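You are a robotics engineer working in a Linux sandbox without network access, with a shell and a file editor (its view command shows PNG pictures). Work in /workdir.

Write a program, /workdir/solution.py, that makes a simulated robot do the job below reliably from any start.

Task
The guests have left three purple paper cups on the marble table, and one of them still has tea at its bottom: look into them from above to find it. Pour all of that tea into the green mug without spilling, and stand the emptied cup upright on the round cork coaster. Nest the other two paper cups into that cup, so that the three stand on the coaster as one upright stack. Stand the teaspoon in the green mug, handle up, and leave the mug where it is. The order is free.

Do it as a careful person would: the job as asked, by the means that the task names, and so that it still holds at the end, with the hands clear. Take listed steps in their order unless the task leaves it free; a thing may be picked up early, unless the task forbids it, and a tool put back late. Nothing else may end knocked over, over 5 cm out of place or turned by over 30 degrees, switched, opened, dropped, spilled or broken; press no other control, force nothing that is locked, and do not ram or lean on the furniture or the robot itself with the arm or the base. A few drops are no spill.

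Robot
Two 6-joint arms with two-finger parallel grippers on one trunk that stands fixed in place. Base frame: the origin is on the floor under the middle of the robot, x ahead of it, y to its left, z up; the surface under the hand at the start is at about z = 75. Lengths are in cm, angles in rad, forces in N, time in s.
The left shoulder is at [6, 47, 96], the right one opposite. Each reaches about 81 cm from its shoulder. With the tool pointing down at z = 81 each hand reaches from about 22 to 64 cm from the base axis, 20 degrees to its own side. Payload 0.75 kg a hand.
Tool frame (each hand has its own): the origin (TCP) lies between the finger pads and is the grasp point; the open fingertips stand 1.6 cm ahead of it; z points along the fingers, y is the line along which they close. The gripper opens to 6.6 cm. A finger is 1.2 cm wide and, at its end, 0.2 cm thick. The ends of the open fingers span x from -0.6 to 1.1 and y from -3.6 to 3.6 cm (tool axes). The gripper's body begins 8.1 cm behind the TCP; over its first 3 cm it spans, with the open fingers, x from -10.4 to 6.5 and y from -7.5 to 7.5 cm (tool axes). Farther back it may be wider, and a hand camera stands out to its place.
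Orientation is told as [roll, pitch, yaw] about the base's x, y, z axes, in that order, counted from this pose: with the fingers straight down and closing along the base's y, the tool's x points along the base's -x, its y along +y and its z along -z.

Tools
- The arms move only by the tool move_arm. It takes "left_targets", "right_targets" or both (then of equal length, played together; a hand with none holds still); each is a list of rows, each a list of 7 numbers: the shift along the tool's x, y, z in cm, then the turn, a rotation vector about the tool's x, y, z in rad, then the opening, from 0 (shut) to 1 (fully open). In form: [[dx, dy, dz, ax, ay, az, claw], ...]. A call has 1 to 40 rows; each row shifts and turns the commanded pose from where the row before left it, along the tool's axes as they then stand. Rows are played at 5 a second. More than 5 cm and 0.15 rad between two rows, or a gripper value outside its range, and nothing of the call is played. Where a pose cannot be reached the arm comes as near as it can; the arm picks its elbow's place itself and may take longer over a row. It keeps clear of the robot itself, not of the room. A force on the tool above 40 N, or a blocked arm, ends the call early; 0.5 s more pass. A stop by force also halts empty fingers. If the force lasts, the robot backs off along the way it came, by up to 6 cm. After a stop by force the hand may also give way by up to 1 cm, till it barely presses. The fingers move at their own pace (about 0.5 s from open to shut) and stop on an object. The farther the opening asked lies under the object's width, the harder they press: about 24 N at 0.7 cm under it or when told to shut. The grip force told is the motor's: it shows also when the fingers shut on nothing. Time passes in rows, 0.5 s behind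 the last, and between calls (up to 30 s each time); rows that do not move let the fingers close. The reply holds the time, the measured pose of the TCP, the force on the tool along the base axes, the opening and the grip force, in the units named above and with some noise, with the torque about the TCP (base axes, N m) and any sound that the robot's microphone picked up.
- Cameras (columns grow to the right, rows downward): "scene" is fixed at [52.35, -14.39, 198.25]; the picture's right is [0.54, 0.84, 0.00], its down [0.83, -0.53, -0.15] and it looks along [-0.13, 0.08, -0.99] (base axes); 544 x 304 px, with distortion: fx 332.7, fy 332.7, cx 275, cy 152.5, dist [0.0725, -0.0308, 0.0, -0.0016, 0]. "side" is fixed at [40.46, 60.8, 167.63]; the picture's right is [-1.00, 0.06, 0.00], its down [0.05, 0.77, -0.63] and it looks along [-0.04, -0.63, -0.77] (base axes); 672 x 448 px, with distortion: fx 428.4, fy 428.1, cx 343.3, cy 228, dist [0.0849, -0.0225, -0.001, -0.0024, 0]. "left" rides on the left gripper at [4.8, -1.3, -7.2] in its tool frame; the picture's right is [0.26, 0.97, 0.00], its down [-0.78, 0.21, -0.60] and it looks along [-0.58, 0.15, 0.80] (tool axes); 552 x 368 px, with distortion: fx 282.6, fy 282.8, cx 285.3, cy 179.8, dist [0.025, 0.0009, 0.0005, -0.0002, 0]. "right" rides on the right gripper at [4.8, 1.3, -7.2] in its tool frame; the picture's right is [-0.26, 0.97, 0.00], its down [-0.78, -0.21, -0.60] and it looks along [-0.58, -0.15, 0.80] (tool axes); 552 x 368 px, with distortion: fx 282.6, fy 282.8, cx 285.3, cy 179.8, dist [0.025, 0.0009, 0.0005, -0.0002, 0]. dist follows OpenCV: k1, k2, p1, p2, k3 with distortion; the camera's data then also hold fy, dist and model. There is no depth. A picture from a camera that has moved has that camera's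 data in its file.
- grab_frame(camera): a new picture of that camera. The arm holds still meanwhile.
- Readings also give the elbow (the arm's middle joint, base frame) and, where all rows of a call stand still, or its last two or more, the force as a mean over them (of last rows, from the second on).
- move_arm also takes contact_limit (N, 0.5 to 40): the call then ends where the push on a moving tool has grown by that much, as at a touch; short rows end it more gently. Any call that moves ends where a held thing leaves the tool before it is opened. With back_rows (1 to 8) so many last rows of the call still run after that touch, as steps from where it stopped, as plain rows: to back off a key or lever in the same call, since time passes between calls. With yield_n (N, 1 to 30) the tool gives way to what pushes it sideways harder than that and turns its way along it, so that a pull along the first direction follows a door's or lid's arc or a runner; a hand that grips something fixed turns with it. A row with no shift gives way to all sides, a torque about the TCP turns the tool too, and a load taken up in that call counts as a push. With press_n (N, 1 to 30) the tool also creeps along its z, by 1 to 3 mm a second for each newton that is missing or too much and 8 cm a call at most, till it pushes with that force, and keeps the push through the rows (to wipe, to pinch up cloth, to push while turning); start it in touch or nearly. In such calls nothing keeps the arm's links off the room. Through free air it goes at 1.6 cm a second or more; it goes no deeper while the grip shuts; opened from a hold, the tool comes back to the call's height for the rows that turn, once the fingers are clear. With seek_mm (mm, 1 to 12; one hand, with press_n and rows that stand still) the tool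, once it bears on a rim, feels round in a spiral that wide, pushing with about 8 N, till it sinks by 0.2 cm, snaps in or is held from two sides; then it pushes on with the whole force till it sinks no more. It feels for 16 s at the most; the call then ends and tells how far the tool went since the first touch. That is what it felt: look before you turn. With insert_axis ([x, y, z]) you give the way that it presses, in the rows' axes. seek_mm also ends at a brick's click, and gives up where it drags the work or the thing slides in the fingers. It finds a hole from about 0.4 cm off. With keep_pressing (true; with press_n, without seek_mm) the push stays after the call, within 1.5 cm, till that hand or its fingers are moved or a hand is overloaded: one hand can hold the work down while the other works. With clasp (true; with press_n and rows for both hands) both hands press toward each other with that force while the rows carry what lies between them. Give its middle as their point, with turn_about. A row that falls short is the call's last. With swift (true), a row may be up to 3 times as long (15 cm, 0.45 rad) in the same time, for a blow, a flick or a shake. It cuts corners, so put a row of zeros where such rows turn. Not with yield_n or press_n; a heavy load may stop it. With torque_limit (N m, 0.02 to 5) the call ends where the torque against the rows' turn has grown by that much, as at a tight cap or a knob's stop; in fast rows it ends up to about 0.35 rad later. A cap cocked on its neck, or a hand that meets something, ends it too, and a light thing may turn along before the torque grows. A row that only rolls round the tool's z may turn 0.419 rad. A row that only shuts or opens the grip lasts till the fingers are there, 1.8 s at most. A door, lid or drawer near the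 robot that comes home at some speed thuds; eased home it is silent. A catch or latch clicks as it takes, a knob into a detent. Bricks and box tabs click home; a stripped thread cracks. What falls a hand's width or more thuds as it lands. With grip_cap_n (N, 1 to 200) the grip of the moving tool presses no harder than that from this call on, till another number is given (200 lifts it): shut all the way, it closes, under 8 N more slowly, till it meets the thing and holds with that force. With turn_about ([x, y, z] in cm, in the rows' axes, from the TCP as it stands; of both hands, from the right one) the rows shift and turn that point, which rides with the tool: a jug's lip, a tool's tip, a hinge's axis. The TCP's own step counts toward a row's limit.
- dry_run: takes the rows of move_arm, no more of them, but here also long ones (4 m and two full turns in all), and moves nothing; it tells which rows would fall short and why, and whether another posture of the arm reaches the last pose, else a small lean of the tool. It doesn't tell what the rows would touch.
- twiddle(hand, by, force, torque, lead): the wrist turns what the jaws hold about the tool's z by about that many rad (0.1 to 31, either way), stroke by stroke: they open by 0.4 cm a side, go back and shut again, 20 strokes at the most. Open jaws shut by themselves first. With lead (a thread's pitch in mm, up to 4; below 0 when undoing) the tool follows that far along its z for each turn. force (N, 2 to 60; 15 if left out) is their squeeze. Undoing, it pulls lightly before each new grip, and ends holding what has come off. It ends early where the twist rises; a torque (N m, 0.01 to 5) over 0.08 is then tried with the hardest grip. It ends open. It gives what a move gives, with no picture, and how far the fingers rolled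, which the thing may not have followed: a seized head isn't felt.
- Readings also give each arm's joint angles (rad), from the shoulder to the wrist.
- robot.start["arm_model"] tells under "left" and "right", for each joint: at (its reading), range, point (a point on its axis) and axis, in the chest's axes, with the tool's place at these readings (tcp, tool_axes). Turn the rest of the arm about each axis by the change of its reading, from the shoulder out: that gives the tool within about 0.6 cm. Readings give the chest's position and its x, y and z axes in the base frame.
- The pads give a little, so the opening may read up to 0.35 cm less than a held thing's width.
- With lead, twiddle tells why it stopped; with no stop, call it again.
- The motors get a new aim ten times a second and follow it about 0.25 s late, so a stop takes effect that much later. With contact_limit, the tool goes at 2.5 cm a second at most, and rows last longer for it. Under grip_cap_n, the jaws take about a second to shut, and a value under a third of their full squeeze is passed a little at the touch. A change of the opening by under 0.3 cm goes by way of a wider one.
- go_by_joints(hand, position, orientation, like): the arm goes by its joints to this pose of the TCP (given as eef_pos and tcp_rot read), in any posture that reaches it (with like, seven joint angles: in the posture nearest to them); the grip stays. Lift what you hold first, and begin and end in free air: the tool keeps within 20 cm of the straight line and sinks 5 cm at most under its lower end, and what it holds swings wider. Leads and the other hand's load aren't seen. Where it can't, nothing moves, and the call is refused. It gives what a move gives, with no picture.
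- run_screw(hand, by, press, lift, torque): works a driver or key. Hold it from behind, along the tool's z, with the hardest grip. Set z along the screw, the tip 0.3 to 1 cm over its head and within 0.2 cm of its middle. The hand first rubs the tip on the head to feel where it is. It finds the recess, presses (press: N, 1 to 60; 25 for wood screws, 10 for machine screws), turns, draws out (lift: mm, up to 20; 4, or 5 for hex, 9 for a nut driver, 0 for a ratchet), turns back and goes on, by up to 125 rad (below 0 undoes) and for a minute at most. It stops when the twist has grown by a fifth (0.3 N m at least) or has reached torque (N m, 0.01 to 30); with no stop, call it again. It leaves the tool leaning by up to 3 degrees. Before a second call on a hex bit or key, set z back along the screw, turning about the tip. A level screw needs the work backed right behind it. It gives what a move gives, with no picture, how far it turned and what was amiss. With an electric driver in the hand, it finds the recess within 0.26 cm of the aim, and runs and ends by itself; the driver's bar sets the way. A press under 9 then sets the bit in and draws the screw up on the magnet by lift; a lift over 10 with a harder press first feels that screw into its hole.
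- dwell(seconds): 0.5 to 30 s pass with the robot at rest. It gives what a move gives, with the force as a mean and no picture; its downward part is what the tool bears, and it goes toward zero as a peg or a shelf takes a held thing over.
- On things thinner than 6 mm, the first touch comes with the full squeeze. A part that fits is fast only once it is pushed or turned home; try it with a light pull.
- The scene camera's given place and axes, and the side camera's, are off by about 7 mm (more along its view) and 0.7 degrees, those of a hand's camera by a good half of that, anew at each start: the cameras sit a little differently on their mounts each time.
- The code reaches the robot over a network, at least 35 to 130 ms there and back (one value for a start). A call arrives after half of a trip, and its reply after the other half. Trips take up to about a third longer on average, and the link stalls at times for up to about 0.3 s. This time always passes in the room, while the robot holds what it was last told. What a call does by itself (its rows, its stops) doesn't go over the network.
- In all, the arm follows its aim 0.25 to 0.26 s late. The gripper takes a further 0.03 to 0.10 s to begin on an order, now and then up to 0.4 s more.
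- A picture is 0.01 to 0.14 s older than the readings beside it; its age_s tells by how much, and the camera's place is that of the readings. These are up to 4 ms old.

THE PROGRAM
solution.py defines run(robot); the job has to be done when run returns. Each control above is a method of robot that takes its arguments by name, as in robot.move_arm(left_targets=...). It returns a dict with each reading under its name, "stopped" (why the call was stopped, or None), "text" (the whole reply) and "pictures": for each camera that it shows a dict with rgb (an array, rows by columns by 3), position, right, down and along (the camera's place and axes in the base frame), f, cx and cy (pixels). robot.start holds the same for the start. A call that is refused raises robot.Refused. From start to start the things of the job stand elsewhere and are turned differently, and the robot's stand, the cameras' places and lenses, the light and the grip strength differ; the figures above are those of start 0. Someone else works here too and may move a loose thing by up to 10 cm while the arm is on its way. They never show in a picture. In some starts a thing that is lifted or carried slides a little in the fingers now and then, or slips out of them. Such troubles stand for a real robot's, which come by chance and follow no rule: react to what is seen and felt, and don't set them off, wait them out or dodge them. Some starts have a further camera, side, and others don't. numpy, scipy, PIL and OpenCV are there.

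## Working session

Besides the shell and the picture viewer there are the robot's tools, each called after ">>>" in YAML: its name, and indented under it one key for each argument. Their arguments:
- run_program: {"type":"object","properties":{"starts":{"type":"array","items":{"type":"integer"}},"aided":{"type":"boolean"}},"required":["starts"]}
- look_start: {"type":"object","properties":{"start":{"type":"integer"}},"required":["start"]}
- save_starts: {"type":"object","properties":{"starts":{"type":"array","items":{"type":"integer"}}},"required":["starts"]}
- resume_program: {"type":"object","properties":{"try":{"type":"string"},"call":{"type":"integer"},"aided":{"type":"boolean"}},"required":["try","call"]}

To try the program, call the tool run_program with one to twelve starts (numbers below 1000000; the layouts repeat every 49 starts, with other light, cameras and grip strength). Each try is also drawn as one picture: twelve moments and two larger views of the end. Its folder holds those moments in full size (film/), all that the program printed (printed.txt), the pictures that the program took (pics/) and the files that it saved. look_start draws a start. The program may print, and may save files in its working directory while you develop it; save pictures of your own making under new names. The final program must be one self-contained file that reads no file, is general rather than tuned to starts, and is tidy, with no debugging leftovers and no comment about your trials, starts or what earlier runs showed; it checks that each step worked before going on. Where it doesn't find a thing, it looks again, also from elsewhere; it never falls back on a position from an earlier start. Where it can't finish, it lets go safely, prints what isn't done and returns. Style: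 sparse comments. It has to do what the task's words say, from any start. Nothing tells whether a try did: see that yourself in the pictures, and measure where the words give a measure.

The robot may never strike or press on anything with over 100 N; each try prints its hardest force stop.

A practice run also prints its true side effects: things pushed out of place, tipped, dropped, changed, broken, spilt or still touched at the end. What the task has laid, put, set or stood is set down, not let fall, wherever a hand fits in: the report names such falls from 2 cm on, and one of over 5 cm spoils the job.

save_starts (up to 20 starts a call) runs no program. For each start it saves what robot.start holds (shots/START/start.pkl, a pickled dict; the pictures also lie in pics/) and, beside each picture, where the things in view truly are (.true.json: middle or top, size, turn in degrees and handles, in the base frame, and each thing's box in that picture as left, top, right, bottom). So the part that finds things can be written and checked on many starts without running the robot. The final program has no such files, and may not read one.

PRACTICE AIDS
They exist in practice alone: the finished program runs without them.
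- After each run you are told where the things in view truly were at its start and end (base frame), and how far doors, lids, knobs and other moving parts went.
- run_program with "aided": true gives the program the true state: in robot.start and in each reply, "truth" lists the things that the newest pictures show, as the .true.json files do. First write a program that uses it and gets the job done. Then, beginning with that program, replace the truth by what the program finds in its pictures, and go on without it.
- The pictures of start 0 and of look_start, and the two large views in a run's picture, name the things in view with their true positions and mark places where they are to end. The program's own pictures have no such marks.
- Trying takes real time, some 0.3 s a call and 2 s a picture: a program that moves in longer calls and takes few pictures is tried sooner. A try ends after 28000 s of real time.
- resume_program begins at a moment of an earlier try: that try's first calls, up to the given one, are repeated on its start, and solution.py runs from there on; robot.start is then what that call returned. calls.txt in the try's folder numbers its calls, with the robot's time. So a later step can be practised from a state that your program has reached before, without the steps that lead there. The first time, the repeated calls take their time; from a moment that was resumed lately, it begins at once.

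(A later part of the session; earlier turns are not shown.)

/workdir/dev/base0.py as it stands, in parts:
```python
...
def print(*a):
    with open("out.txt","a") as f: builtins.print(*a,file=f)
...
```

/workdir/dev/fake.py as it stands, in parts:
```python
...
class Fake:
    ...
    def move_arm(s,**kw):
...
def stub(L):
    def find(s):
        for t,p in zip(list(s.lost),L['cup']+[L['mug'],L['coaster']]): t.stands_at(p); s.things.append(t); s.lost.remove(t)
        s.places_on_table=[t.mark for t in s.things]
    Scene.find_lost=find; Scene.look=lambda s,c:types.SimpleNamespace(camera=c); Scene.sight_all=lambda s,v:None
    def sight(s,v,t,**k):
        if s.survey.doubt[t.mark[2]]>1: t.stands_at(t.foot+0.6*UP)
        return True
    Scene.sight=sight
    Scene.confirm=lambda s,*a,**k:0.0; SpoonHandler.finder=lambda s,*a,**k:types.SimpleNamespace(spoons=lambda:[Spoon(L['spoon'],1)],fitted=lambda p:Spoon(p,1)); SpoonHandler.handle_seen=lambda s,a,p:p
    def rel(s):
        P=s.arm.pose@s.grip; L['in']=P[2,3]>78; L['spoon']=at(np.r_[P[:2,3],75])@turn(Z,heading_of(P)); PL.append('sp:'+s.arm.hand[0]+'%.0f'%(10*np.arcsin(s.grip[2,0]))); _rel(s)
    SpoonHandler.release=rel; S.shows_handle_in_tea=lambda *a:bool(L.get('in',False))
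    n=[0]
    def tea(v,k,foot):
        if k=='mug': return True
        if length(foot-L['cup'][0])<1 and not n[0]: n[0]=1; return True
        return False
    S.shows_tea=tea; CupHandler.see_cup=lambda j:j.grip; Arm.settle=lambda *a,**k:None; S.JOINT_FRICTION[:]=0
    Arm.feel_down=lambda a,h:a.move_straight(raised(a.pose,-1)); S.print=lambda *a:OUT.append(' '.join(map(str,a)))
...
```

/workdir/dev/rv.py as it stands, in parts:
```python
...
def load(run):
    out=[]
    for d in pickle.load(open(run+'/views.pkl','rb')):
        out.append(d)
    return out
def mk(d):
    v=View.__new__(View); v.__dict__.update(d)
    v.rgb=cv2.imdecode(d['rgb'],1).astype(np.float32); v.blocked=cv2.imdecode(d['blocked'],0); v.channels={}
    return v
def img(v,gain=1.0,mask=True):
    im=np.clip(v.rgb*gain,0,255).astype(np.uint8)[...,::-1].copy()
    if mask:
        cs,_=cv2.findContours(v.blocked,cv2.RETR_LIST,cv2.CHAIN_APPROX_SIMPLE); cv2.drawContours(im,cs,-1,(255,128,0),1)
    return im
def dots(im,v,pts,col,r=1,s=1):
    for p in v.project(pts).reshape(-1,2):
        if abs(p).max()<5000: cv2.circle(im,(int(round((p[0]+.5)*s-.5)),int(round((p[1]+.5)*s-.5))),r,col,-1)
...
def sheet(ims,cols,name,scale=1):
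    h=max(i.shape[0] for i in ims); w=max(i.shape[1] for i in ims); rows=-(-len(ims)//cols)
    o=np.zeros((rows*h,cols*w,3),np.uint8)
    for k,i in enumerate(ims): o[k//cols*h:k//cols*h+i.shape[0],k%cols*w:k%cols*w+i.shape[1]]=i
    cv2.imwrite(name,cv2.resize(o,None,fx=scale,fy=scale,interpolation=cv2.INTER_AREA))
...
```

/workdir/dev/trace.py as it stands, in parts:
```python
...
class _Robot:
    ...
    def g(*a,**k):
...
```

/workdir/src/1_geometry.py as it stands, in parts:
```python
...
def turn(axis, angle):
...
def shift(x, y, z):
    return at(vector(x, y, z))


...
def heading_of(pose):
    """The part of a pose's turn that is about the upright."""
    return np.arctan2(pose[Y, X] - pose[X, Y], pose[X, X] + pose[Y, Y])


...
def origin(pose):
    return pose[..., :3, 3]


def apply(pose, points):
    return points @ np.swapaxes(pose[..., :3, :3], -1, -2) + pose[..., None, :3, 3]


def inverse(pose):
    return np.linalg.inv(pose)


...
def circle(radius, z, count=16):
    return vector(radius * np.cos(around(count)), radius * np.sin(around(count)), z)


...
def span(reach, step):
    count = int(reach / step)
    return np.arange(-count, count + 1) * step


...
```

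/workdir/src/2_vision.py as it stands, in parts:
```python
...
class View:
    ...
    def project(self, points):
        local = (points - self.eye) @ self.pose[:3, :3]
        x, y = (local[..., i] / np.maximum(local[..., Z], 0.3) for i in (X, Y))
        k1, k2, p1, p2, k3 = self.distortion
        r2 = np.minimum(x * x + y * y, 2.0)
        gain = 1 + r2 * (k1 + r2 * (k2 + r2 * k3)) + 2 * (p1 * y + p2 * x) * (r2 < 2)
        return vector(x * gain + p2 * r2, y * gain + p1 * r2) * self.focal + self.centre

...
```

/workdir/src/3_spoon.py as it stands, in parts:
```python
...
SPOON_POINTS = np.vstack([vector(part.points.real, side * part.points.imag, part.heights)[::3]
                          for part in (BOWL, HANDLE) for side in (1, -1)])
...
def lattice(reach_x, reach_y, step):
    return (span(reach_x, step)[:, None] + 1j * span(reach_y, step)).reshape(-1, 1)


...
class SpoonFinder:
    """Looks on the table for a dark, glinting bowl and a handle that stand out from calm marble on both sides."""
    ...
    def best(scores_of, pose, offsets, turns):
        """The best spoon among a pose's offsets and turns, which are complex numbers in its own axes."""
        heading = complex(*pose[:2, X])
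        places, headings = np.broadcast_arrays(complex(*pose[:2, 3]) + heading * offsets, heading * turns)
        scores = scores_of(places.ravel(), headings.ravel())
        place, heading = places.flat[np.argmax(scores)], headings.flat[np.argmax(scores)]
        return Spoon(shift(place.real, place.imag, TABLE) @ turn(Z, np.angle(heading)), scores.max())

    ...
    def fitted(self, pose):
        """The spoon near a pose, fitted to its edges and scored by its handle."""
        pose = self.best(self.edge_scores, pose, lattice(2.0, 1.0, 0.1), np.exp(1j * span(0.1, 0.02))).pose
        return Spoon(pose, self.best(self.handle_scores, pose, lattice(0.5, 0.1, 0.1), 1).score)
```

```bash
cd /workdir && awk '/> nest_one/{c++} c>=1' runs/010_start16/out.txt | cut -c1-190 | head -62
```

```text
 95   172   > nest_one
 95   172    > pick cup 
 95   172     plan ('left', 'lean -0.00')
 97   188     ** MOVED used paper cup [49.7 42.4 82.7] -> [(array([44.6, 42.8, 82.7]), 0)] tcp ['[32 45 116]', '[29 -45 116]']
 98   189     settle left [-0.00 -0.44 0.34] -> [0.08 -0.16 -0.06] 1 q [0.0 0.5 1.3 0.1 1.4 2.3] F [4 -1 6]
 99   189     sight left cup True [44.4 42.6 75.0] err [-0.17 -0.18] sur 41.9 seen 0.50 sup 0.96 
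 99   189     plan ('left', 'lean -0.00')
101   193     settle left [0.04 -0.03 -0.44] -> [-0.02 -0.09 -0.07] 1 q [0.0 0.3 1.6 0.1 1.4 2.1] F [17 -1 1]
102   193     sight left cup True [44.5 42.6 75.0] err [-0.13 -0.16] sur 0.8 seen 0.80 sup 0.87 
104   196     settle left [0.11 -0.05 0.52] -> [-0.02 -0.03 -0.01] 1 q [0.0 0.4 1.6 0.1 1.2 2.1] F [2 -0 6]
105   196     sight left cup True [44.5 42.7 75.0] err [-0.12 -0.15] sur 0.6 seen 0.73 sup 0.84 
108   202     settle left [-0.10 -0.01 -0.67] -> [-0.05 0.10 0.09] 1 q [0.0 0.3 1.6 0.1 1.3 2.1] F [4 -1 -7]
109   202     in hand: pinch [-4.27 -0.25 14.21] turned [0.1 0.4 -1.3] tilt 0.5 true 0 err [-0.11 -0.18 -0.01] open 0.1 24.1
109   202    > bring 
112   207     in hand: pinch [-4.27 -0.25 14.24] turned [-0.0 0.1 -0.5] tilt 1.0 true 1 err [-0.11 -0.17 -0.02] open 0.1 24.3
113   207     sight left cup True [33.1 34.6 75.6] err [0.06 -0.13] sur 0.7 seen 0.42 sup 0.97 ([75.6, 91.1], 0)
116   211    settle left [0.05 0.25 0.13] -> [0.01 -0.07 0.03] 2 q [0.3 -0.0 1.6 0.1 1.7 2.2] F [-10 2 -5]
117   211    in hand: pinch [-4.27 -0.25 14.20] turned [-0.0 0.1 -0.8] tilt 0.2 true 0 err [-0.06 -0.16 -0.05] open 0.1 23.9
118   211    sight left cup True [33.1 34.6 75.6] err [0.06 -0.13] sur 0.5 seen 0.45 sup 0.98 ([75.6, 91.1], 0)
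119   214    settle left [0.02 -0.05 0.10] -> [0.02 -0.05 0.10] 0 q [0.3 -0.0 1.8 0.1 1.5 2.1] F [0 -1 6]
122   219    settle left [0.12 -0.06 0.12] -> [-0.09 -0.01 -0.16] 2 q [0.3 0.0 1.9 0.1 1.3 2.1] F [4 -2 -6]
123   221    settle left [0.05 0.06 0.12] -> [0.05 0.06 0.12] 0 q [0.3 0.1 2.0 0.1 1.2 2.1] F [0 0 6]
123   221    > release 
124   224     ** MOVED used paper cup [33.2 34.7 86.5] -> [(array([33.1, 34.7, 85.1]), 0)] tcp ['[37 36 93]', '[29 -45 116]']
125   226   > find_lost
127   228    sight left cup True [33.1 34.6 77.3] err [0.02 -0.07] sur 0.5 seen 1.00 sup 0.95 ([77.4, 92.9], 0)
128   235    inspect cup tea False spoon False foot [33.1 34.6 77.3] 
128   235   > nest_one
128   235    > pick cup 
128   235     plan ('left', 'lean -0.40')
129   239     settle left [-0.05 -0.04 0.14] -> [-0.05 -0.04 0.14] 0 q [0.2 0.8 0.9 0.3 1.3 -1.2] F [-22 7 -1]
130   239     sight left cup False [67.2 28.6 75.0] err [0.05 -0.09]  
131   239     sight scene cup True [67.2 28.6 75.0] err [0.05 -0.08] sur 0.6 seen 0.41 sup 0.97 
135   245     settle left [0.03 -0.18 0.18] -> [0.02 0.06 -0.12] 3 q [0.2 0.8 1.0 0.3 1.1 -1.2] F [14 -3 -4]
136   245     sight left cup True [67.2 28.6 75.0] err [0.06 -0.07] sur 1.7 seen 0.58 sup 0.88 
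138   250     settle left [0.05 0.00 -0.42] -> [0.05 0.00 -0.42] 0 q [0.2 0.8 0.9 0.3 1.2 -1.2] F [-0 1 -9]
139   250     in hand: pinch [-4.28 -0.23 14.68] turned [0.2 0.8 -1.2] tilt 1.2 true 2 err [0.20 -0.05 -0.03] open 0.17 24.6
139   250    > bring 
142   256     in hand: pinch [-4.26 -0.23 14.71] turned [0.0 0.6 -1.2] tilt 1.0 true 1 err [0.06 -0.31 -0.04] open 0.13 24.4
143   256     sight left cup None [33.1 34.6 77.3] err [0.03 -0.09]  ([77.4, 92.9], 0)
144   256     sight scene cup True [33.2 34.6 77.3] err [0.06 -0.10] sur 1.7 seen 0.68 sup 0.86 ([77.4, 92.9], 0)
147   260    settle left [-0.16 0.08 0.07] -> [-0.08 -0.15 0.08] 2 q [0.1 -0.3 1.9 0.4 1.6 -2.0] F [-6 1 -8]
148   260    in hand: pinch [-4.27 -0.23 14.72] turned [0.0 0.4 -0.4] tilt 0.6 true 1 err [0.17 -0.22 -0.09] open 0.13 24.1
149   260    sight left cup None [33.2 34.6 77.3] err [0.06 -0.10]  ([77.4, 92.9], 0)
150   260    sight scene cup True [33.2 34.6 77.3] err [0.07 -0.12] sur 1.6 seen 0.66 sup 0.86 ([77.4, 92.9], 0)
152   264    settle left [0.09 -0.19 0.18] -> [0.08 0.03 -0.05] 1 q [0.1 -0.3 2.1 0.4 1.5 -2.1] F [9 0 5]
153   266    settle left [0.12 -0.02 -0.01] -> [0.12 -0.02 -0.01] 0 q [0.1 -0.3 2.2 0.4 1.3 -2.1] F [-0 0 2]
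154   269    settle left [0.14 -0.12 0.01] -> [0.14 -0.12 0.01] 0 q [0.1 -0.2 2.3 0.4 1.2 -2.2] F [2 -1 6]
154   269    > release 
155   271     ** MOVED used paper cup [33.1 34.7 83.3] -> [(array([32.4, 35.1, 83.4]), 1), (array([32.4, 35.2, 85.2]), 1), (array([32.3, 35.2, 87.2]), 0)] tcp ['[29 36 95]', '[29 -45 116]']
155   271     ** MOVED used paper cup [33.1 34.7 85.1] -> [(array([32.4, 35.1, 83.4]), 1), (array([32.4, 35.2, 85.2]), 1), (array([32.3, 35.2, 87.2]), 0)] tcp ['[29 36 95]', '[29 -45 116]']
155   271     ** MOVED used paper cup [33.2 34.7 87.8] -> [(array([32.4, 35.1, 83.4]), 1), (array([32.4, 35.2, 85.2]), 1), (array([32.3, 35.2, 87.2]), 0)] tcp ['[29 36 95]', '[29 -45 116]']
156   274     ** MOVED used paper cup [32.4 35.1 83.4] -> [(array([27.2, 43.8, 81.1]), 63), (array([26.2, 45.1, 81.9]), 63), (array([25.3, 46.2, 82.6]), 63)] tcp ['[29 36 95]', '[29 -45 116]
156   274     ** MOVED used paper cup [32.4 35.2 85.2] -> [(array([27.2, 43.8, 81.1]), 63), (array([26.2, 45.1, 81.9]), 63), (array([25.3, 46.2, 82.6]), 63)] tcp ['[29 36 95]', '[29 -45 116]
156   274     ** MOVED used paper cup [32.3 35.2 87.2] -> [(array([27.2, 43.8, 81.1]), 63), (array([26.2, 45.1, 81.9]), 63), (array([25.3, 46.2, 82.6]), 63)] tcp ['[29 36 95]', '[29 -45 116]
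156   274   > find_lost
157   278    ** MOVED used paper cup [27.2 43.8 81.1] -> [(array([28.5, 46.9, 78.6]), 85), (array([27.4, 48.3, 78.8]), 85), (array([26.4, 49.6, 78.9]), 85)] tcp ['[30 36 99]', '[29 -45 116]'
157   278    ** MOVED used paper cup [26.2 45.1 81.9] -> [(array([28.5, 46.9, 78.6]), 85), (array([27.4, 48.3, 78.8]), 85), (array([26.4, 49.6, 78.9]), 85)] tcp ['[30 36 99]', '[29 -45 116]'
157   278    ** MOVED used paper cup [25.3 46.2 82.6] -> [(array([28.5, 46.9, 78.6]), 85), (array([27.4, 48.3, 78.8]), 85), (array([26.4, 49.6, 78.9]), 85)] tcp ['[30 36 99]', '[29 -45 116]'
158   278    sight left cup False [33.2 34.6 78.3] err [4.67 -12.32]  ([72.6, 84.6], 85)
160   283    sight left cup False [33.2 34.6 78.3] err [4.67 -12.32]  ([72.6, 84.6], 85)
161   283    sight scene cup False [33.2 34.6 78.3] err [4.67 -12.32]  ([72.6, 84.6], 85)
```

```bash
cd /workdir && python3 - <<'E'
import pickle,numpy as np,sys
sys.path.insert(0,'dev')
from rv import *
L=pickle.load(open('runs/010_start16/log.pkl','rb'))
for i in range(150,158):
    n,kw,r=L[i]
    if n=='move_arm': print(i,r['left_eef_pos'],r['left_tcp_rot'],r['left_ft_force'],r['left_opening'],r['left_gripper_force'],r['time'],[(t['centre'],t['tilt'],t['yaw']) for t in r['truth'] if t['name']=='used paper cup'])
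E
grep -A4 -E "^(219|220) " runs/010_start13/out.txt | cut -c1-170 | head -12;  grep -A5 -E "^(183|219) .*feel" runs/010_start17/out.txt | cut -c1-170 | head -16; grep -B1 -E "SETBACK" runs/010_start18/out.txt | head -5 | cut -c1-170;  grep -B6 -E "mug has been" runs/010_start19/out.txt | cut -c1-170; grep -h "MOVED" runs/010*/out.txt | grep -v "teaspoon .* 8[0-9]\.[0-9 ]\]" | grep -vE "cup \[.* 8[3-9]\.[0-9 ]*\] ->" | cut -c1-160 | grep -v ", 85)"; python3 dev/rv.py runs/010_start16 v/a3.png 148 150 136
```

```text
151 [29.36, 36.68, 102.95] [0.128, -0.375, -2.162] [0.6, 1.2, 6.5] 0.13 24.0 262.5 [([33.1, 34.7, 83.3], 0, 108.0), ([33.1, 34.7, 85.1], 0, 136.0), ([33.1, 34.7, 96.3], 1, -109.0)]
152 [29.33, 36.83, 102.73] [0.126, -0.368, -2.171] [8.9, 0.0, 4.7] 0.13 24.1 263.7 [([33.1, 34.7, 83.3], 0, 108.0), ([33.1, 34.7, 85.1], 0, 136.0), ([33.1, 34.8, 96.1], 1, -110.0)]
153 [29.33, 36.76, 97.78] [0.126, -0.37, -2.171] [-0.3, 0.5, 1.9] 0.13 23.5 266.0 [([33.1, 34.7, 83.3], 0, 108.0), ([33.1, 34.7, 85.1], 0, 136.0), ([33.1, 34.8, 91.1], 1, -109.0)]
154 [29.31, 36.67, 94.53] [0.128, -0.372, -2.176] [1.5, -1.1, 6.3] 0.13 23.7 268.8 [([33.1, 34.7, 83.3], 0, 108.0), ([33.1, 34.7, 85.1], 0, 136.0), ([33.2, 34.7, 87.8], 1, -109.0)]
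155 [29.27, 36.55, 94.46] [0.131, -0.375, -2.183] [2.5, -0.8, 4.4] 2.38 0.1 271.1 [([32.4, 35.1, 83.4], 1, 109.0), ([32.4, 35.2, 85.2], 1, 138.0), ([32.3, 35.2, 87.2], 0, -108.0)]
156 [29.39, 36.48, 99.06] [0.129, -0.374, -2.18] [1.0, 0.3, -9.1] 2.38 0.1 273.7 [([27.2, 43.8, 81.1], 63, -173.0), ([26.2, 45.1, 81.9], 63, -153.0), ([25.3, 46.2, 82.6], 63, -61.0)]
157 [29.82, 33.7, 102.66] [-0.373, 0.564, 2.703] [5.6, -7.5, 4.3] 6.6 0.0 277.5 [([28.5, 46.9, 78.6], 85, -143.0), ([27.4, 48.3, 78.8], 85, -140.0), ([26.4, 49.6, 78.9], 85, 32.0)]
220   386     feel_down want 76.71 at 77.08 aimed 77.08 F [2 -1 3]
221   388     spoon grip 0.66 25.9 believed [44.0 -46.2 76.0] tilt 1 ('true', '[44.5 -46.1 75.7]', -78.0, 1, [75.0, 76.5])
222   391     SETBACK check_grip the teaspoon's handle is not in the fingers
222   391   > take_stock
222   391    > recover
183   355     feel_down want 76.68 at 76.71 aimed 76.70 F [-13 -0 4]
184   358     spoon grip 0.64 26.5 believed [41.5 -40.1 75.8] tilt -1 ('true', '[41.4 -40.5 75.7]', 176.0, 3, [74.9, 76.5])
185   361     !! move_arm stopped in row 8 (right hand): the held thing left the tool; the commanded pose is now the measured one ['stopped in row 8 (right hand): the hel
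185   361     SETBACK check_grip the teaspoon's handle is not in the fingers
185   361   > take_stock
185   361    > recover
--
219   424     feel_down want 76.68 at 76.77 aimed 76.75 F [-4 1 0]
220   426     spoon grip 0.64 26.1 believed [41.5 -40.2 75.8] tilt -0 ('true', '[41.2 -40.6 75.7]', 178.0, 0, [75.0, 76.4])
221   429     spoon grip 0.64 25.6 believed [41.2 -40.3 78.2] tilt -2 ('true', '[40.8 -40.7 78.1]', 178.0, 1, [77.2, 78.9])
221   429    > put 
221   429     > bring 
222   429      sight scene coaster False [33.2 37.6 75.0] err [-0.52 0.38]  
190   348     handle ('[29.5 -43.3]', -57) -> ('[29.7 -43.1]', -61) 0.26 ('true', '[29.6 -43.2 75.7]', -57.0, 0, [75.0, 76.4])
190   348     SETBACK pick the teaspoon is no longer where it was
--
212   388     handle ('[29.5 -43.3]', -56) -> ('[29.8 -43.1]', -61) 0.27 ('true', '[29.6 -43.2 75.7]', -57.0, 0, [75.0, 76.4])
212   388     SETBACK pick the teaspoon is no longer where it was
 53   100    settle right [0.27 -0.01 0.84] -> [-0.07 -0.06 -0.21] 2 q [0.5 0.2 2.0 1.1 0.9 -0.8] F [-13 -8 -1]
 54   100    in hand: pinch [-4.33 0.21 14.79] turned [0.2 0.6 0.5] tilt 50.5 true 51 err [0.02 0.18 -0.09] open 0.3 33.3
 55   103    settle right [-0.00 0.06 -0.17] -> [-0.00 0.06 -0.17] 0 q [0.4 0.2 1.9 1.2 1.0 -0.8] F [-9 -2 1]
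 56   103    in hand: pinch [-4.35 0.21 14.81] turned [0.2 0.2 -0.0] tilt 58.0 true 58 err [0.05 0.20 -0.10] open 0.3 32.6
 57   103    sight right mug None [42.5 -19.6 75.0] err [-0.03 0.33]  
 58   103    sight scene mug True [37.4 -12.4 75.0] err [-5.11 7.50] sur 54.7 seen 0.40 sup 0.82 
 58   103    SETBACK pour the mug has been moved
144   289     ** MOVED used paper cup [54.4 22.3 82.7] -> [(array([59. , 26.5, 82.7]), 0)] tcp ['[32 46 116]', '[28 -46 116]']
146   291     ** MOVED used paper cup [59.  26.6 82.7] -> [(array([61.6, 28.9, 82.7]), 0)] tcp ['[52 26 94]', '[28 -46 116]']
 97   188     ** MOVED used paper cup [49.7 42.4 82.7] -> [(array([44.6, 42.8, 82.7]), 0)] tcp ['[32 45 116]', '[29 -45 116]']
121   235     ** MOVED used paper cup [61.7 21.6 82.7] -> [(array([56. , 22. , 82.8]), 1)] tcp ['[32 46 116]', '[29 -46 116]']
123   238     ** MOVED used paper cup [55.9 22.  82.7] -> [(array([54.8, 22.1, 82.7]), 0)] tcp ['[58 24 94]', '[29 -46 116]']
```

View /workdir/v/a3.png

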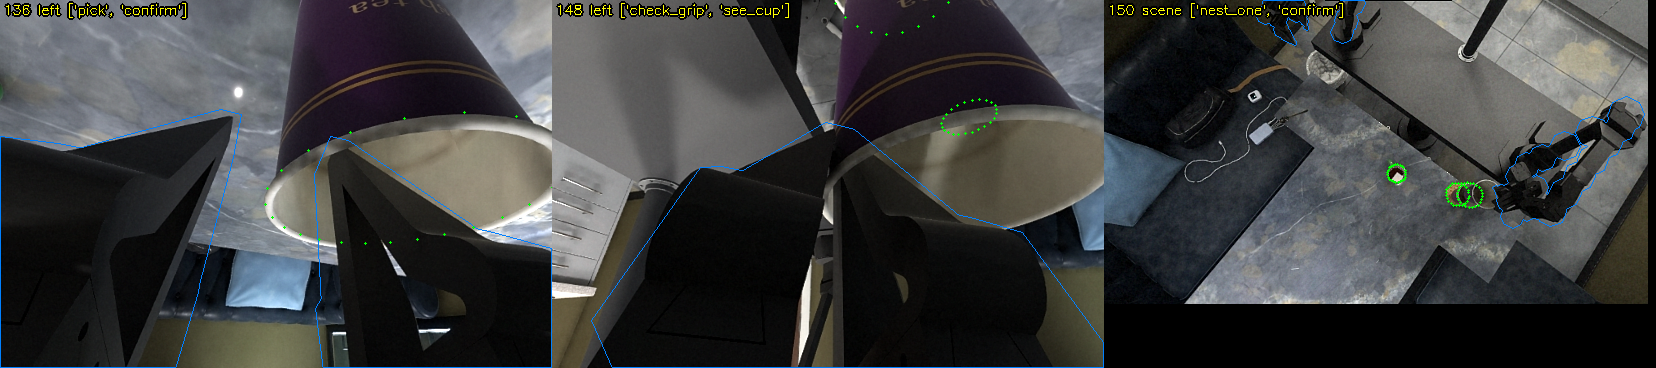

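```bash
cd /workdir && python3 - <<'E'
import pickle,numpy as np,sys
for run,a,b in (('13',221,223),('17',184,186),('17',220,224),('14',198,202),('12',260,263)):
  L=pickle.load(open(f'runs/010_start{run}/log.pkl','rb')); print(run)
  for i in range(a,b+1):
    n,kw,r=L[i]
    if n=='move_arm': print(' ',i,len(kw['right_targets']),r['right_eef_pos'],r['right_opening'],r['right_gripper_force'],r['time'],[(t['centre'],t['tilt'],t['yaw'],t['foot_top_z']) for t in r['truth'] if t['name']=='teaspoon'],str(r['stopped'])[:20])
E
grep -h -A3 "> bring" runs/010*/out.txt | grep "spoon grip" | cut -c1-170
python3 - <<'E'
import sys; sys.path.insert(0,'dev')
from rv import *
ims=[]
for d in load('runs/010_start18'):
    if d['n'] in (190,212):
        v=mk(d); T=shift(29.5,-43.3,75)@turn(Z,np.radians(-57)); r=SpoonFinder(v,origin(T),12).fitted(T); im=img(v,1.5)
        dots(im,v,apply(r.pose,SPOON_POINTS),(0,255,0),2); dots(im,v,apply(T,SPOON_POINTS),(0,0,255),1); ims.append(im)
for d in load('runs/010_start19'):
    if d['n']==58:
        v=mk(d); im=img(v,1.3); dots(im,v,np.array([37.4,-12.4,84.4])+circle(3.8,0),(0,255,0),0); p=v.project(np.array([40,-15,84.])).astype(int); ims.append(cv2.resize(im[p[1]-46:p[1]+46,p[0]-69:p[0]+69],(552,368),interpolation=cv2.INTER_CUBIC))
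sheet(ims,3,'v/a4.png')
E
```

```text
13
  221 8 [43.72, -42.92, 76.78] 0.66 25.9 388.4 [([44.5, -46.1, 75.7], 1, -78.0, [75.0, 76.5])] None
  222 8 [43.38, -42.79, 79.09] 0.0 0.0 390.6 [([43.9, -45.6, 75.7], 3, -78.0, [74.9, 76.5])] None
  223 10 [43.41, -42.76, 79.23] 3.61 0.1 393.4 [([43.8, -45.6, 75.7], 5, -78.0, [74.9, 76.5])] None
17
  184 8 [44.48, -40.85, 76.74] 0.64 26.5 357.7 [([41.4, -40.5, 75.7], 3, 176.0, [74.9, 76.5])] None
  185 8 [44.0, -40.98, 78.79] 0.0 25.5 360.7 [([41.2, -40.6, 75.7], 0, 178.0, [75.0, 76.4])] stopped in row 8 (ri
  186 10 [44.01, -40.98, 78.8] 3.6 0.0 363.7 [([41.2, -40.6, 75.7], 0, 178.0, [75.0, 76.4])] None
17
  220 8 [44.48, -40.94, 76.78] 0.64 26.1 426.5 [([41.2, -40.6, 75.7], 0, 178.0, [75.0, 76.4])] None
  221 8 [44.16, -40.98, 79.07] 0.64 25.6 428.8 [([40.8, -40.7, 78.1], 1, 178.0, [77.2, 78.9])] None
  223 37 [44.76, -36.01, 81.0] 0.0 25.7 431.4 [([41.8, -40.0, 75.7], 5, -178.0, [74.9, 76.5])] stopped in row 8 (ri
  224 10 [44.77, -36.01, 81.0] 3.6 0.1 434.7 [([41.8, -40.0, 75.7], 5, -178.0, [74.9, 76.5])] None
14
  198 8 [31.27, -46.46, 77.2] 0.62 24.4 386.7 [([31.0, -49.0, 75.7], 13, -86.0, [74.7, 76.8])] None
  199 8 [30.87, -46.07, 79.85] 0.62 23.8 388.9 [([30.6, -48.6, 78.3], 12, -85.0, [77.2, 79.5])] None
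  201 25 [25.4, -15.83, 97.47] 0.62 24.0 394.8 [([25.1, -14.7, 94.9], 91, 46.0, [87.9, 101.9])] None
12
  260 8 [44.98, -43.88, 76.7] 0.68 23.0 458.8 [([47.7, -44.0, 75.7], 2, -3.0, [75.0, 76.5])] None
  261 8 [44.87, -43.89, 78.84] 0.68 23.0 461.0 [([47.6, -44.0, 77.8], 3, -3.0, [76.8, 78.7])] None
  263 32 [49.41, 7.45, 96.32] 0.68 22.9 468.2 [([49.7, 7.5, 93.4], 76, -107.0, [86.4, 100.3])] None
263   468      spoon grip 0.68 22.9 believed [49.9 7.5 93.4] tilt 76 ('true', '[49.7 7.5 93.4]', -107.0, 76, [86.4, 100.3])
256   460      spoon grip 0.66 24.8 believed [46.5 -9.1 94.5] tilt 89 ('true', '[47.1 -9.1 94.5]', -146.0, 90, [87.5, 101.5])
201   395      spoon grip 0.62 24.0 believed [25.2 -14.7 94.5] tilt 90 ('true', '[25.1 -14.7 94.9]', 46.0, 91, [87.9, 101.9])
203   380      spoon grip 0.78 23.4 believed [30.4 -11.1 93.9] tilt 76 ('true', '[30.6 -10.9 92.4]', -45.0, 78, [85.4, 99.4])
385   763      spoon grip 0.73 18.4 believed [42.8 7.6 93.1] tilt 76 ('true', '[42.9 7.8 92.8]', -90.0, 75, [85.9, 99.8])
299   625      spoon grip 0.66 24.5 believed [25.7 -9.2 94.8] tilt 90 ('true', '[25.1 -9.5 94.9]', -36.0, 89, [87.9, 101.9])
220   386      spoon grip 0.67 17.1 believed [30.6 -24.2 94.2] tilt 78 ('true', '[30.4 -24.3 94.8]', -62.0, 77, [87.8, 101.8])
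203   355      spoon grip 0.7 25.8 believed [48.9 -2.3 93.5] tilt 89 ('true', '[49.2 -2.4 93.4]', -121.0, 89, [86.4, 100.4])
```

View /workdir/v/a4.png

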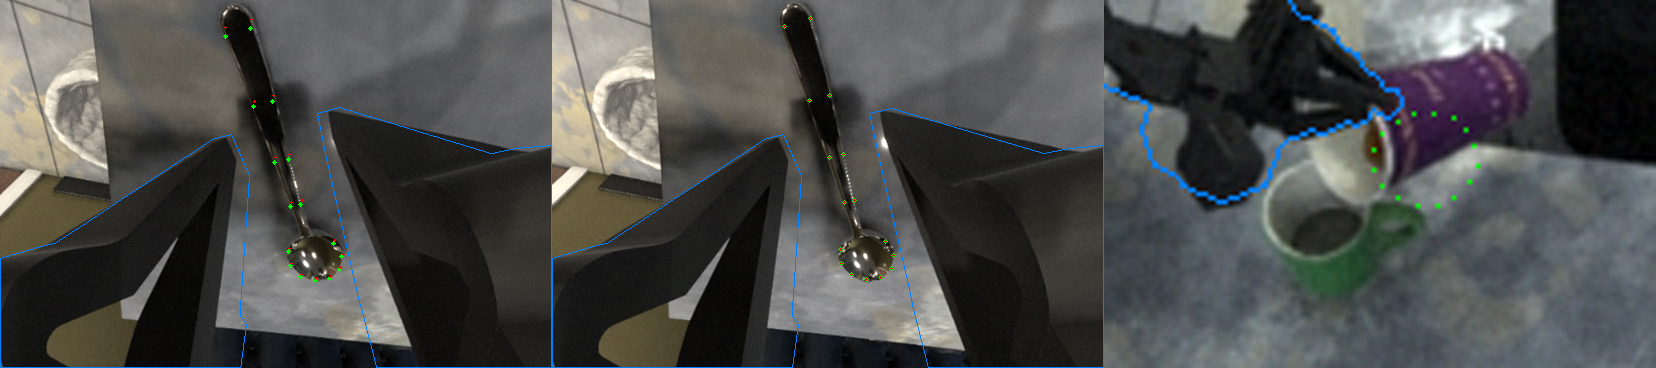

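```bash
cd /workdir && cat > dev/t_slide.py <<'E'
import sys,glob,re
for pre in sys.argv[1:]:
  for run in sorted(glob.glob('runs/%s_*'%pre)):
    out=[];cur=None
    for l in open(run+'/out.txt'):
        if '> pick cup' in l: cur=[]; out.append(cur)
        m=re.search(r'pinch \[\S+ \S+ (\S+)\] turned \[(\S+) (\S+) (\S+)\]',l)
        if m and cur is not None: cur.append((float(m[1]),max(abs(float(m[i])) for i in (2,3))))
    print(run[5:],' | '.join('%.1f %+.1f %.0fd'%(c[0][0],c[-1][0]-c[0][0],max(x[1] for x in c)) for c in out if c))
E
python3 dev/t_slide.py 008 009 010
cat > dev/t_along.py <<'E'
import sys; sys.path.insert(0,'dev')
from rv import *
A=[];B=[]
for run in sorted(glob.glob('runs/009_*')+glob.glob('runs/010_*')):
    for d in load(run):
        t=[t for t in d['truth'] if t['name']=='teaspoon']
        if 'handle_seen' not in d['why'] or not t or t[0]['tilt']>10: continue
        v=mk(d); t=t[0]
        m=[t for t in d['truth'] if t['name']=='mug'][0]; a=np.radians(m['yaw'])
        off=[f for k,f,b in d['things'] if k=='mug'][0][:2]-(np.array(m['centre'][:2])-1.87*np.array([np.cos(a),np.sin(a)]))
        T=shift(*(t['centre'][:2]+off),75)@turn(Z,np.radians(t['yaw']))
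        F=SpoonFinder(v,origin(T),14); g=lambda P:F.best(F.edge_scores,P,lattice(2,1.0,0.1),np.exp(1j*span(0.1,0.02)))
        r=g(T@shift(0.03,0.04,0)); e=inverse(T)@r.pose; hi=d['arms'][d['camera']][0][2,3]>78.5
        A.append((hi,r.score,e[0,3],e[1,3]-2.5*e[1,0],np.degrees(heading_of(e)),max(g(T@P).score for P in (shift(0,2.5,0),shift(0,-2.5,0),turn(Z,0.5))),max(g(T@P).score for P in (shift(5,0,0),shift(-5,0,0)))))
A=np.array(A); np.set_printoptions(precision=1,suppress=True)
for h in (1,0): print(h,(A[:,0]==h).sum()); print(np.percentile(A[A[:,0]==h][:,1:],[0,5,50,95,100],axis=0))
E
python3 dev/t_along.py
```

```text
008_start10 13.9 -0.1 1d | 14.1 +0.1 1d | 14.7 -0.0 1d | 14.5 -0.1 2d
008_start11 13.8 -0.0 1d | 14.8 +0.1 1d | 14.4 +0.0 1d
008_start12 14.4 +0.1 1d | 14.8 +0.0 1d | 14.3 +0.1 1d
008_start13 13.8 +0.0 7d | 14.6 +0.1 1d | 14.5 -0.4 2d | 14.5 +0.1 1d
008_start14 14.3 +0.1 0d | 14.4 -0.0 0d | 14.1 +0.0 2d | 14.4 +0.0 1d
008_start2 13.8 +0.4 4d | 14.5 -0.2 2d | 14.5 -0.0 1d
008_start3 14.3 -0.1 1d | 14.6 +0.1 1d | 14.8 -0.1 2d
008_start4 13.8 -0.0 2d | 14.4 -0.7 3d | 14.6 +0.1 1d
008_start5 13.8 +0.1 1d | 14.7 -0.1 1d | 14.4 +0.2 2d
008_start7 
008_start8 13.7 +0.1 1d | 14.7 +0.0 1d | 14.4 +0.0 3d
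008_start9 14.0 +0.3 3d | 14.1 -0.0 1d | 14.7 -0.1 1d | 14.9 -0.0 3d | 14.5 -0.2 2d
009_start10 13.7 +0.1 1d | 14.3 +0.0 0d | 14.3 +0.1 0d | 14.4 -0.1 1d
009_start2 13.8 +0.1 1d | 14.4 -0.3 3d | 14.5 +0.0 1d
009_start3 14.0 -0.1 1d | 14.3 +0.1 1d | 14.7 -0.0 1d
009_start4 13.8 +0.1 1d | 14.9 -0.0 1d | 15.0 -0.0 2d
009_start7 13.7 +0.0 1d | 14.5 +0.0 0d | 14.6 +0.0 1d | 14.8 +0.1 1d
009_start8 13.8 -0.0 2d | 14.3 -0.1 3d | 14.8 -0.1 3d
010_start11 14.1 -0.1 0d | 14.5 +0.0 0d | 14.3 -0.0 1d
010_start12 13.7 +0.1 1d | 14.6 +0.1 1d | 14.4 -0.2 1d
010_start13 13.9 +0.1 4d | 14.5 -0.0 1d | 14.1 -0.1 2d | 14.5 +0.0 5d
010_start14 14.0 +0.1 0d | 14.2 -0.1 1d | 14.7 +0.0 2d | 15.0 +0.0 2d
010_start15 14.3 +0.1 1d | 14.4 +0.0 1d | 14.3 +0.1 1d
010_start16 13.9 -0.0 4d | 14.2 -0.0 0d | 14.7 +0.0 1d
010_start17 14.0 -0.1 1d | 14.4 +0.0 0d | 14.5 -0.2 2d
010_start18 14.0 +0.1 4d | 14.3 +0.1 0d | 14.7 +0.1 1d | 14.8 +0.2 2d
010_start19 14.8 +0.1 4d | 14.3 +0.1 1d | 14.4 +0.1 1d | 14.5 +0.0 1d
010_start5 13.7 +0.1 0d | 14.6 +0.1 1d | 14.6 +0.1 1d
010_start56 13.9 +0.0 2d | 14.3 -0.1 1d | 14.7 -0.1 2d | 14.7 +0.1 1d
010_start57 14.5 +0.0 1d | 14.6 +0.2 2d | 15.3 -0.1 2d
1 48
[[ 6.3 -1.7 -0.4 -4.6  2.1  3.8]
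 [ 6.7 -1.2 -0.4 -1.1  2.3  4. ]
 [ 8.7 -0.1 -0.1  0.   3.1  4.7]
 [10.5  0.6  0.5  1.1  4.   5.9]
 [11.5  0.6  0.5  3.4  4.2  6.9]]
0 48
[[ 6.2 -2.  -0.4 -5.7  1.4  3.9]
 [ 6.4 -1.3 -0.4 -1.1  2.   4.1]
 [ 8.5  0.  -0.1  0.   3.4  4.8]
 [10.6  0.6  0.5  3.   4.2  6.5]
 [10.8  0.6  0.5  3.4  4.5  7.8]]
```

```bash
cd /workdir && cat > solution.py <<'E'
import numpy as np
def run(robot):
    def go(ops,**k):
        t=T[0]; r=robot.move_arm(right_targets=[[0]*6+[o/6.6] for o in ops],**k); T[0]=r['time']
        return '%.2f/%.0f/%.1fs'%(r['right_opening'],r['right_gripper_force'],T[0]-t)
    T=[0]
    for name,ops,k in (('six',[3,2.4,1.8,1.2,.6,0,0,0],{}),('one',[0,0,0],{}),('two',[2.8,2,1.3,1.3,0,0,0],{}),('cap',[0,0,0],{'grip_cap_n':25})):
        out=[]
        for i in range(5):
            go([2,3.6,3.6]); out.append(go(ops,**k))
            if float(out[-1].split('/')[1])<10: out.append('again '+go([0,0],grip_cap_n=200))
        print(name,*out)
E
```

```text
(no output)
```

>>> resume_program:
  try: "010_start11"
  call: 203

```text
start 11: the program ran to its end; ended at 462 s after 43 calls; force stops 0; side effects: spoon is still touched; picture: runs/011_start11/film.png
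truly, at the start (base frame, cm): used paper cup middle [29.9, 14.0, 82.7], turned 148.0 degrees; mug middle [45.2, -3.4, 79.7], turned -128.0 degrees; coaster top [34.8, 31.7, 75.6], turned 104.0 degrees; used paper cup middle [51.8, 26.8, 82.7], turned 46.0 degrees; used paper cup middle [43.6, 46.6, 82.7], turned 118.0 degrees; teaspoon middle [28.0, -39.1, 75.7], turned -71.0 degrees; mug green top [46.3, -2.0, 75.7], turned -128.0 degrees; coaster middle [34.8, 31.7, 75.3], turned 104.0 degrees
truly, at the end (base frame, cm): used paper cup middle [34.9, 31.3, 83.3], turned -165.0 degrees; mug middle [45.2, -3.4, 79.7], turned -128.0 degrees; coaster top [34.9, 31.7, 75.6], turned 104.0 degrees; used paper cup middle [34.9, 31.3, 84.7], turned 105.0 degrees; cup near top [34.9, 31.3, 76.5], turned -165.0 degrees; used paper cup middle [34.9, 31.3, 86.3], turned 46.0 degrees; cup right top [34.9, 31.3, 77.8], turned 105.0 degrees; teaspoon middle [28.2, -39.0, 75.7], turned -70.0 degrees; mug green top [46.3, -2.0, 75.7], turned -128.0 degrees; coaster middle [34.9, 31.7, 75.3], turned 104.0 degrees
six 0.74/6/7.4s again 0.74/5/1.0s 0.67/25/3.0s 0.71/6/7.5s again 0.71/7/1.0s 0.67/26/2.9s 0.71/6/8.0s again 0.71/6/1.0s
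one 0.64/32/1.4s 0.64/33/1.4s 0.64/33/1.6s 0.64/33/1.6s 0.67/33/1.4s
two 0.64/33/2.3s 0.64/33/2.3s 0.64/33/2.3s 0.64/33/2.6s 0.64/32/2.4s
cap 0.67/22/2.0s 0.67/23/2.0s 0.67/24/2.0s 0.67/23/2.2s 0.67/24/2.2s
```

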